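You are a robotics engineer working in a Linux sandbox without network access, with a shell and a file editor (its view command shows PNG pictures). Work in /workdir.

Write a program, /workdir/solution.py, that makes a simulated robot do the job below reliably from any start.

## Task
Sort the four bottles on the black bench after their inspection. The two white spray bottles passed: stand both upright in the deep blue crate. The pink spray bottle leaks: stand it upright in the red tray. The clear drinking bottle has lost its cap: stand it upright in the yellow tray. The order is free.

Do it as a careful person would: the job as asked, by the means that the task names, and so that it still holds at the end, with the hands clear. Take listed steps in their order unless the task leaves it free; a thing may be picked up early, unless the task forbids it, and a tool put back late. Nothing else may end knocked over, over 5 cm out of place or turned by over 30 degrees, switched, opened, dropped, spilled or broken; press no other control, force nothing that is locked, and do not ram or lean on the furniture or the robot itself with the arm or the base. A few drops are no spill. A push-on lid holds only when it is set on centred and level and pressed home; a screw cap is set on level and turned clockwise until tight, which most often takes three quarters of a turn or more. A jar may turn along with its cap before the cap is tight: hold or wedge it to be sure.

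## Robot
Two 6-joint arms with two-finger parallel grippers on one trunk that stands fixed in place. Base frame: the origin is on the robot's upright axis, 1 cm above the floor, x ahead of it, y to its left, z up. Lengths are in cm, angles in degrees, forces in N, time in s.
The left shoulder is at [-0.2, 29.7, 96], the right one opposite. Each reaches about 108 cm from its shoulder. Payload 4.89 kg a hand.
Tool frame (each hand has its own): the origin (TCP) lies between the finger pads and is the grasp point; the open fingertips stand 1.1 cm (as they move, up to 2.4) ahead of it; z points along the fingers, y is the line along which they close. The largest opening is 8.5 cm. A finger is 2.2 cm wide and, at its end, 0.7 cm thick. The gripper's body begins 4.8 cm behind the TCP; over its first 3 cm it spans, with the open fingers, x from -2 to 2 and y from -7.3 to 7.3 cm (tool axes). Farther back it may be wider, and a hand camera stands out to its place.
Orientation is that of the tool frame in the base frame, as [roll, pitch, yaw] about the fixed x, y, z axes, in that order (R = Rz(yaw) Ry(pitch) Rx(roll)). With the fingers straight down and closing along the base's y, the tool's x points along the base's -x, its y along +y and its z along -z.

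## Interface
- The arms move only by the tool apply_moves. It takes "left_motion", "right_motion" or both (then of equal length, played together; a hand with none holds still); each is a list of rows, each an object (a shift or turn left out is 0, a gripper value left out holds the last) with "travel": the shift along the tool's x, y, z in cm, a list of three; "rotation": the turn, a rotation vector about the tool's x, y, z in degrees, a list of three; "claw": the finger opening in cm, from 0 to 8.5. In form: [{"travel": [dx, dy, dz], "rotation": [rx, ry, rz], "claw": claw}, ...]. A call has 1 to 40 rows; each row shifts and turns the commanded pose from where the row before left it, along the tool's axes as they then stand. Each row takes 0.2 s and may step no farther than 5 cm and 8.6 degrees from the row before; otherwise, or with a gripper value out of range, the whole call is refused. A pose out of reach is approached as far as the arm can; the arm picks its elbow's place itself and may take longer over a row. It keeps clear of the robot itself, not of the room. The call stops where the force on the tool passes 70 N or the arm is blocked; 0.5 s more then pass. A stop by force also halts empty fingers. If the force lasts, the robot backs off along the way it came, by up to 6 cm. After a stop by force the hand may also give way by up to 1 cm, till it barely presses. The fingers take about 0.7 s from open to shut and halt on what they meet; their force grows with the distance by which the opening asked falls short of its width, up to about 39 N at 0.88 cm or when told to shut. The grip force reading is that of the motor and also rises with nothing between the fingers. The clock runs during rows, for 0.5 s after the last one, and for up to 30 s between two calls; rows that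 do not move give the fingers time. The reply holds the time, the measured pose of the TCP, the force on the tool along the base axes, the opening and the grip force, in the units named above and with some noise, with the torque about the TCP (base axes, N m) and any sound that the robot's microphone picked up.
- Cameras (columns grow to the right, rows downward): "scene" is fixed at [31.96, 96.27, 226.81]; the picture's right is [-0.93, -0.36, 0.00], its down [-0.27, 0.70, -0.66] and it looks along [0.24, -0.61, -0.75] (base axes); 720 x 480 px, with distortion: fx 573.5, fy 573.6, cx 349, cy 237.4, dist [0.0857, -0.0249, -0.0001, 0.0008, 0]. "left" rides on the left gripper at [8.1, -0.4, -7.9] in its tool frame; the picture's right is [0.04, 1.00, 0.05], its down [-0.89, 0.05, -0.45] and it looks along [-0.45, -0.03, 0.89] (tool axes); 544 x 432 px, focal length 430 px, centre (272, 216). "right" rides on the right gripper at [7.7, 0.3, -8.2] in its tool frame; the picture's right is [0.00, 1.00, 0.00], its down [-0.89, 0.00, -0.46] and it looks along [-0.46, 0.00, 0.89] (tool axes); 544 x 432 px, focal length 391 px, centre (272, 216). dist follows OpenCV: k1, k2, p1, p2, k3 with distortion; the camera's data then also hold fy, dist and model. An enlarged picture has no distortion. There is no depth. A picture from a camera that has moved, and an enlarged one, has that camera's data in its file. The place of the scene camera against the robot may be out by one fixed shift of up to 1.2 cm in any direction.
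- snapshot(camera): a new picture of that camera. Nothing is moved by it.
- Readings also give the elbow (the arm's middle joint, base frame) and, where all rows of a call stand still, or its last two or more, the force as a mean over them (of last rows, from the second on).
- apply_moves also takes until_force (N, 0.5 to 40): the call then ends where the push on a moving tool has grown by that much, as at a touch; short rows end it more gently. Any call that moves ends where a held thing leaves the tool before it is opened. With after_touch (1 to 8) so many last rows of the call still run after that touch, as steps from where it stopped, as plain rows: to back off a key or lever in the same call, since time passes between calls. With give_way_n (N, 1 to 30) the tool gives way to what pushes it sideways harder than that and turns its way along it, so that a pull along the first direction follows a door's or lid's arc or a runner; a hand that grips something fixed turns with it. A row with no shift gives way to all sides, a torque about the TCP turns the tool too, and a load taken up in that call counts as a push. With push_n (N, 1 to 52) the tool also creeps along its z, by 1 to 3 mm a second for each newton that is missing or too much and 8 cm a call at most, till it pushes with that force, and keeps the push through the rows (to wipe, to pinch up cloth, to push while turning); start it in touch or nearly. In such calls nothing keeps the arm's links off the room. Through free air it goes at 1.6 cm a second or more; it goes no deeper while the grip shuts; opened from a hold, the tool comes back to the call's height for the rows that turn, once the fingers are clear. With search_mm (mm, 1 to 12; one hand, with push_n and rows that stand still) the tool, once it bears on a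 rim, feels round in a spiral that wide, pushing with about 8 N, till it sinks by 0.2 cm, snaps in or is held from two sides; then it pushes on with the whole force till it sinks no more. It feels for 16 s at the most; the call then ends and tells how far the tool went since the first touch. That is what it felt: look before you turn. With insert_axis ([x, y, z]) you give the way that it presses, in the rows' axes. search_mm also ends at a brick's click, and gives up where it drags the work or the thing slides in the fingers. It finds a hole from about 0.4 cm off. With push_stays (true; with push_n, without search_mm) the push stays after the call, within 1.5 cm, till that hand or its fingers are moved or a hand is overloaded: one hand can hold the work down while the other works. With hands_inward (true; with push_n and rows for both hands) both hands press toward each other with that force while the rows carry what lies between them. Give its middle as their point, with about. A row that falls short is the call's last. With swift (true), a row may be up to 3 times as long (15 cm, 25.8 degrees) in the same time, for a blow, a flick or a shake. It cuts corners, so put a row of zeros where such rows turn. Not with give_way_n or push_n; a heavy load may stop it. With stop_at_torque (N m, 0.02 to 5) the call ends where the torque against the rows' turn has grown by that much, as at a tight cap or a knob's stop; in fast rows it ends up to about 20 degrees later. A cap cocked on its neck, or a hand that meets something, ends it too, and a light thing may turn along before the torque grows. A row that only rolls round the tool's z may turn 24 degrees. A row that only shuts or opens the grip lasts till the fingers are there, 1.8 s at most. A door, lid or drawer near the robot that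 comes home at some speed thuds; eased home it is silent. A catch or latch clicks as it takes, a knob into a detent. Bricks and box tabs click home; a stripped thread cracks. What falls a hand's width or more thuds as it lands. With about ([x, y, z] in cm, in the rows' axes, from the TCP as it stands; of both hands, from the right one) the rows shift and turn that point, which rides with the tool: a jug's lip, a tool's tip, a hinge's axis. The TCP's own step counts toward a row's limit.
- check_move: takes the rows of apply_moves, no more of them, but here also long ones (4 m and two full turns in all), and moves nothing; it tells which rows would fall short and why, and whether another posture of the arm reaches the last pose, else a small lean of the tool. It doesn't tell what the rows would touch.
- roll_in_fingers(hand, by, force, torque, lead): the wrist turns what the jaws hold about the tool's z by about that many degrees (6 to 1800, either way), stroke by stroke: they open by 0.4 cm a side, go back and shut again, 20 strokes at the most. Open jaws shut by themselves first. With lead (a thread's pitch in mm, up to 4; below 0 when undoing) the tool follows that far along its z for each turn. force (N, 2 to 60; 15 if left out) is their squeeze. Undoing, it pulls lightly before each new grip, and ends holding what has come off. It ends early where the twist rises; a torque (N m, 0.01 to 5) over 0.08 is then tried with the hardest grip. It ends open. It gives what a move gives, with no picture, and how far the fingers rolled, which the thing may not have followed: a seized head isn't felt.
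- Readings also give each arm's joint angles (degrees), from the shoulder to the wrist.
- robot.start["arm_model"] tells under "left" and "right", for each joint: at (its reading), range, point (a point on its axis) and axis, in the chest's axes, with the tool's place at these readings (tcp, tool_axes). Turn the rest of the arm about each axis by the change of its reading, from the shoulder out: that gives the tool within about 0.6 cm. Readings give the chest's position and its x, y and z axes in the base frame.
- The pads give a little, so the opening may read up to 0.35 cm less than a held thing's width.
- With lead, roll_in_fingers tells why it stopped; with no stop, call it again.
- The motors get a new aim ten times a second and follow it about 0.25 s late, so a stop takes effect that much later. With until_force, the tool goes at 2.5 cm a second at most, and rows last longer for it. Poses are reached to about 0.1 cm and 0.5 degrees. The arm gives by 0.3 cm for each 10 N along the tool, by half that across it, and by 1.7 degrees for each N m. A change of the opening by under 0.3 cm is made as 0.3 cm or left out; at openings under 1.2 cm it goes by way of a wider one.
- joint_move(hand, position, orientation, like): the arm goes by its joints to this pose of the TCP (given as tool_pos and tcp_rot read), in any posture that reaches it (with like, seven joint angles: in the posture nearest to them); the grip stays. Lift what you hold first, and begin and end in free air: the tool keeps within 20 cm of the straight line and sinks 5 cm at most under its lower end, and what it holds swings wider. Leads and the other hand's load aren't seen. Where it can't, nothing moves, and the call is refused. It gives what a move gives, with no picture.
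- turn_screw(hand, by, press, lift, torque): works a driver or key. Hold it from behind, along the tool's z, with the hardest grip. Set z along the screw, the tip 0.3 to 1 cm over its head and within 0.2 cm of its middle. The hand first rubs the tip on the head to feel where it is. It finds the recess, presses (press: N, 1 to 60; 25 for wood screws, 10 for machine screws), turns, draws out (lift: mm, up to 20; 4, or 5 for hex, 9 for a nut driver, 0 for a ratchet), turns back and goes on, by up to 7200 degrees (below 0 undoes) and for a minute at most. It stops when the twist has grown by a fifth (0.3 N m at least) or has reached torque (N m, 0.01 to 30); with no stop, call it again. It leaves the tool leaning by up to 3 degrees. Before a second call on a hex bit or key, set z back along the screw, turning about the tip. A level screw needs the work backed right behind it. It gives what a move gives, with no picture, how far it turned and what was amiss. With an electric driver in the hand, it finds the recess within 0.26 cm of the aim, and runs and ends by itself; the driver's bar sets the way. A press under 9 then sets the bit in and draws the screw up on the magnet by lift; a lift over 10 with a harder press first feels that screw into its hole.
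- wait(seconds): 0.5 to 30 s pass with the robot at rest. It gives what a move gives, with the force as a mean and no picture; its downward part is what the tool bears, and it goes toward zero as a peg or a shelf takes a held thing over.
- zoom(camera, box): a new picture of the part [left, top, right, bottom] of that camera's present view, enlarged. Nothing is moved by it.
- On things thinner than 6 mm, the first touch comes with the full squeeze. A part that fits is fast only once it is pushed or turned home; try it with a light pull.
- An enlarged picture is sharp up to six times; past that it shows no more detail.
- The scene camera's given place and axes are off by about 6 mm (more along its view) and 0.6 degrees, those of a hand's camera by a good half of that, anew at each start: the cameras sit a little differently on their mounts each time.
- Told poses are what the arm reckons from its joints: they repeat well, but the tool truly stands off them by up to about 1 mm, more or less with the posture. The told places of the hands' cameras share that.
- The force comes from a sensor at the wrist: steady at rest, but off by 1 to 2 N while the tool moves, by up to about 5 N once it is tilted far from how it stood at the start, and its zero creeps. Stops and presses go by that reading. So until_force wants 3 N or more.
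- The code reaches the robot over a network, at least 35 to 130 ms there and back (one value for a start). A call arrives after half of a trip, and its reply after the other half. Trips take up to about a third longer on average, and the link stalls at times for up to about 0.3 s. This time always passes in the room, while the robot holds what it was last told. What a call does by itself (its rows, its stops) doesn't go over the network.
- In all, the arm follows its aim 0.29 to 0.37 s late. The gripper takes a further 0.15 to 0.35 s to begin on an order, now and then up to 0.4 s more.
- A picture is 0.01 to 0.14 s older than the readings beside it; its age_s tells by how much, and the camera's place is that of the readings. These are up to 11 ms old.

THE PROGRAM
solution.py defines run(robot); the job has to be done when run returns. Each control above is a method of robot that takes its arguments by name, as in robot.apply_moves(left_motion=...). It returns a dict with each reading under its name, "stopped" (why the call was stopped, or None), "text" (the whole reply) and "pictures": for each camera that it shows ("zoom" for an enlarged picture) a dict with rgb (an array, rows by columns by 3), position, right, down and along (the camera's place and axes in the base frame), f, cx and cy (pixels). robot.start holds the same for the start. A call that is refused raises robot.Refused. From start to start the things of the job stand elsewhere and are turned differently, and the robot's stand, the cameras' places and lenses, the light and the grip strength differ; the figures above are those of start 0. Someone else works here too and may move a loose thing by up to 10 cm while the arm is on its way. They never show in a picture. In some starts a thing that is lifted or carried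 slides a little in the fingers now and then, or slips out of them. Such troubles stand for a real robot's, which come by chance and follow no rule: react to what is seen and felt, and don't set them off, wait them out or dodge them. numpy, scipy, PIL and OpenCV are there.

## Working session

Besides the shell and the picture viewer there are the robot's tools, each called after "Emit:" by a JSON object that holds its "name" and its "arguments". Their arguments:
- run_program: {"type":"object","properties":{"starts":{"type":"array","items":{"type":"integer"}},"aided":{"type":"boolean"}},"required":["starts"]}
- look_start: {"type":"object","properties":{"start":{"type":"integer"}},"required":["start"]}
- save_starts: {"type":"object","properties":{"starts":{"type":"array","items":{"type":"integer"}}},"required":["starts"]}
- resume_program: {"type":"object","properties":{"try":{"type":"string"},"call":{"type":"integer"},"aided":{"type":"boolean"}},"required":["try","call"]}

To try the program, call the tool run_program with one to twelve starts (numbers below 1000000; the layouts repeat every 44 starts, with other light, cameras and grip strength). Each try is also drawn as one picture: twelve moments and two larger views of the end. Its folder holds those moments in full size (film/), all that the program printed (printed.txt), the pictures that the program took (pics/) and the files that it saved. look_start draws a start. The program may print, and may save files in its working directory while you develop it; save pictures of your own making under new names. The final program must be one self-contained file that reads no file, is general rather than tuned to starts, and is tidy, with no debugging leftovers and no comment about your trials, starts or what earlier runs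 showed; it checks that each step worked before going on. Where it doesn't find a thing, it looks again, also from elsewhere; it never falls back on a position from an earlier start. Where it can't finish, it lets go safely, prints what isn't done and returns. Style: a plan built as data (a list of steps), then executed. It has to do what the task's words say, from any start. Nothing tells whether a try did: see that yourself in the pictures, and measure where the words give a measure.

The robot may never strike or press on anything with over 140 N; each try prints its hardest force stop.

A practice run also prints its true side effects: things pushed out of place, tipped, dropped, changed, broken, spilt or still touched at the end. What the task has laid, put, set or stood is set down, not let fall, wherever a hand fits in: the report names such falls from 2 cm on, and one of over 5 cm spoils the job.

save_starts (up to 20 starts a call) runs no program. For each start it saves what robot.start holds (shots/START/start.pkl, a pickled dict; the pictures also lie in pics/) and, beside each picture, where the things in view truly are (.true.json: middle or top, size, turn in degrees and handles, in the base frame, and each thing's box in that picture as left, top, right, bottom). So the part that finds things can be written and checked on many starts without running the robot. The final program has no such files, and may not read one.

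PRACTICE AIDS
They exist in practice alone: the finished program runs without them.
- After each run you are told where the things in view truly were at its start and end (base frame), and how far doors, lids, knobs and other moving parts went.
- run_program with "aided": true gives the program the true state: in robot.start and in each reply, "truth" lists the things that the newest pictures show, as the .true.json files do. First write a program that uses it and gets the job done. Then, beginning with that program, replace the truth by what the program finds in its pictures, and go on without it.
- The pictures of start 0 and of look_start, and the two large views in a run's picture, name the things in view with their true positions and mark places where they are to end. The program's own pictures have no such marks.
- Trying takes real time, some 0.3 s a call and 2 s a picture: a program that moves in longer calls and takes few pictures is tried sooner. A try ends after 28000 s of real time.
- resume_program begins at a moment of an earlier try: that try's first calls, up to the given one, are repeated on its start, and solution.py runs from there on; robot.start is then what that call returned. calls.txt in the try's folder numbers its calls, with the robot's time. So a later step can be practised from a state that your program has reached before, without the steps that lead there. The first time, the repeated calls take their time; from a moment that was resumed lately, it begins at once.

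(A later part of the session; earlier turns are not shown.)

View /tmp/v.png

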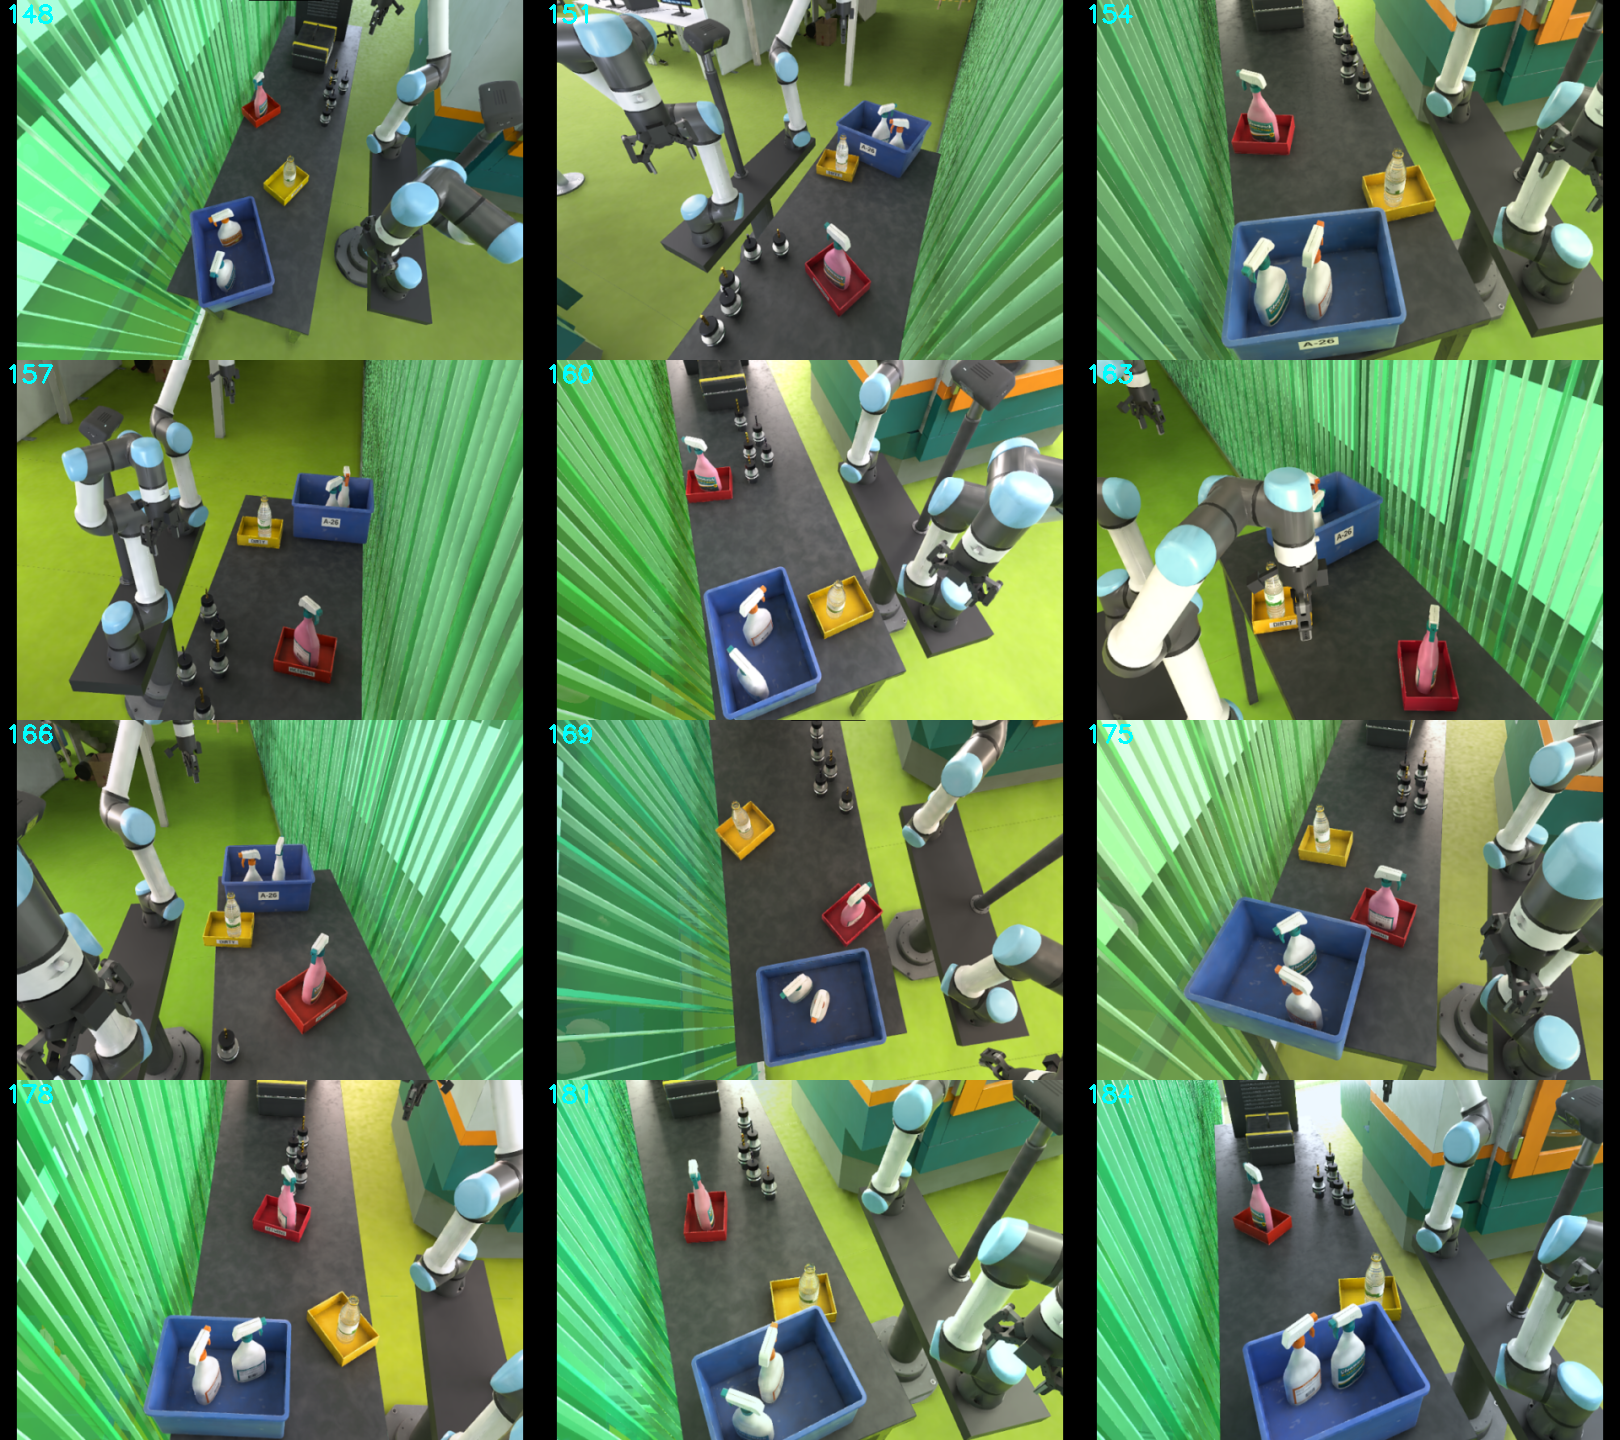

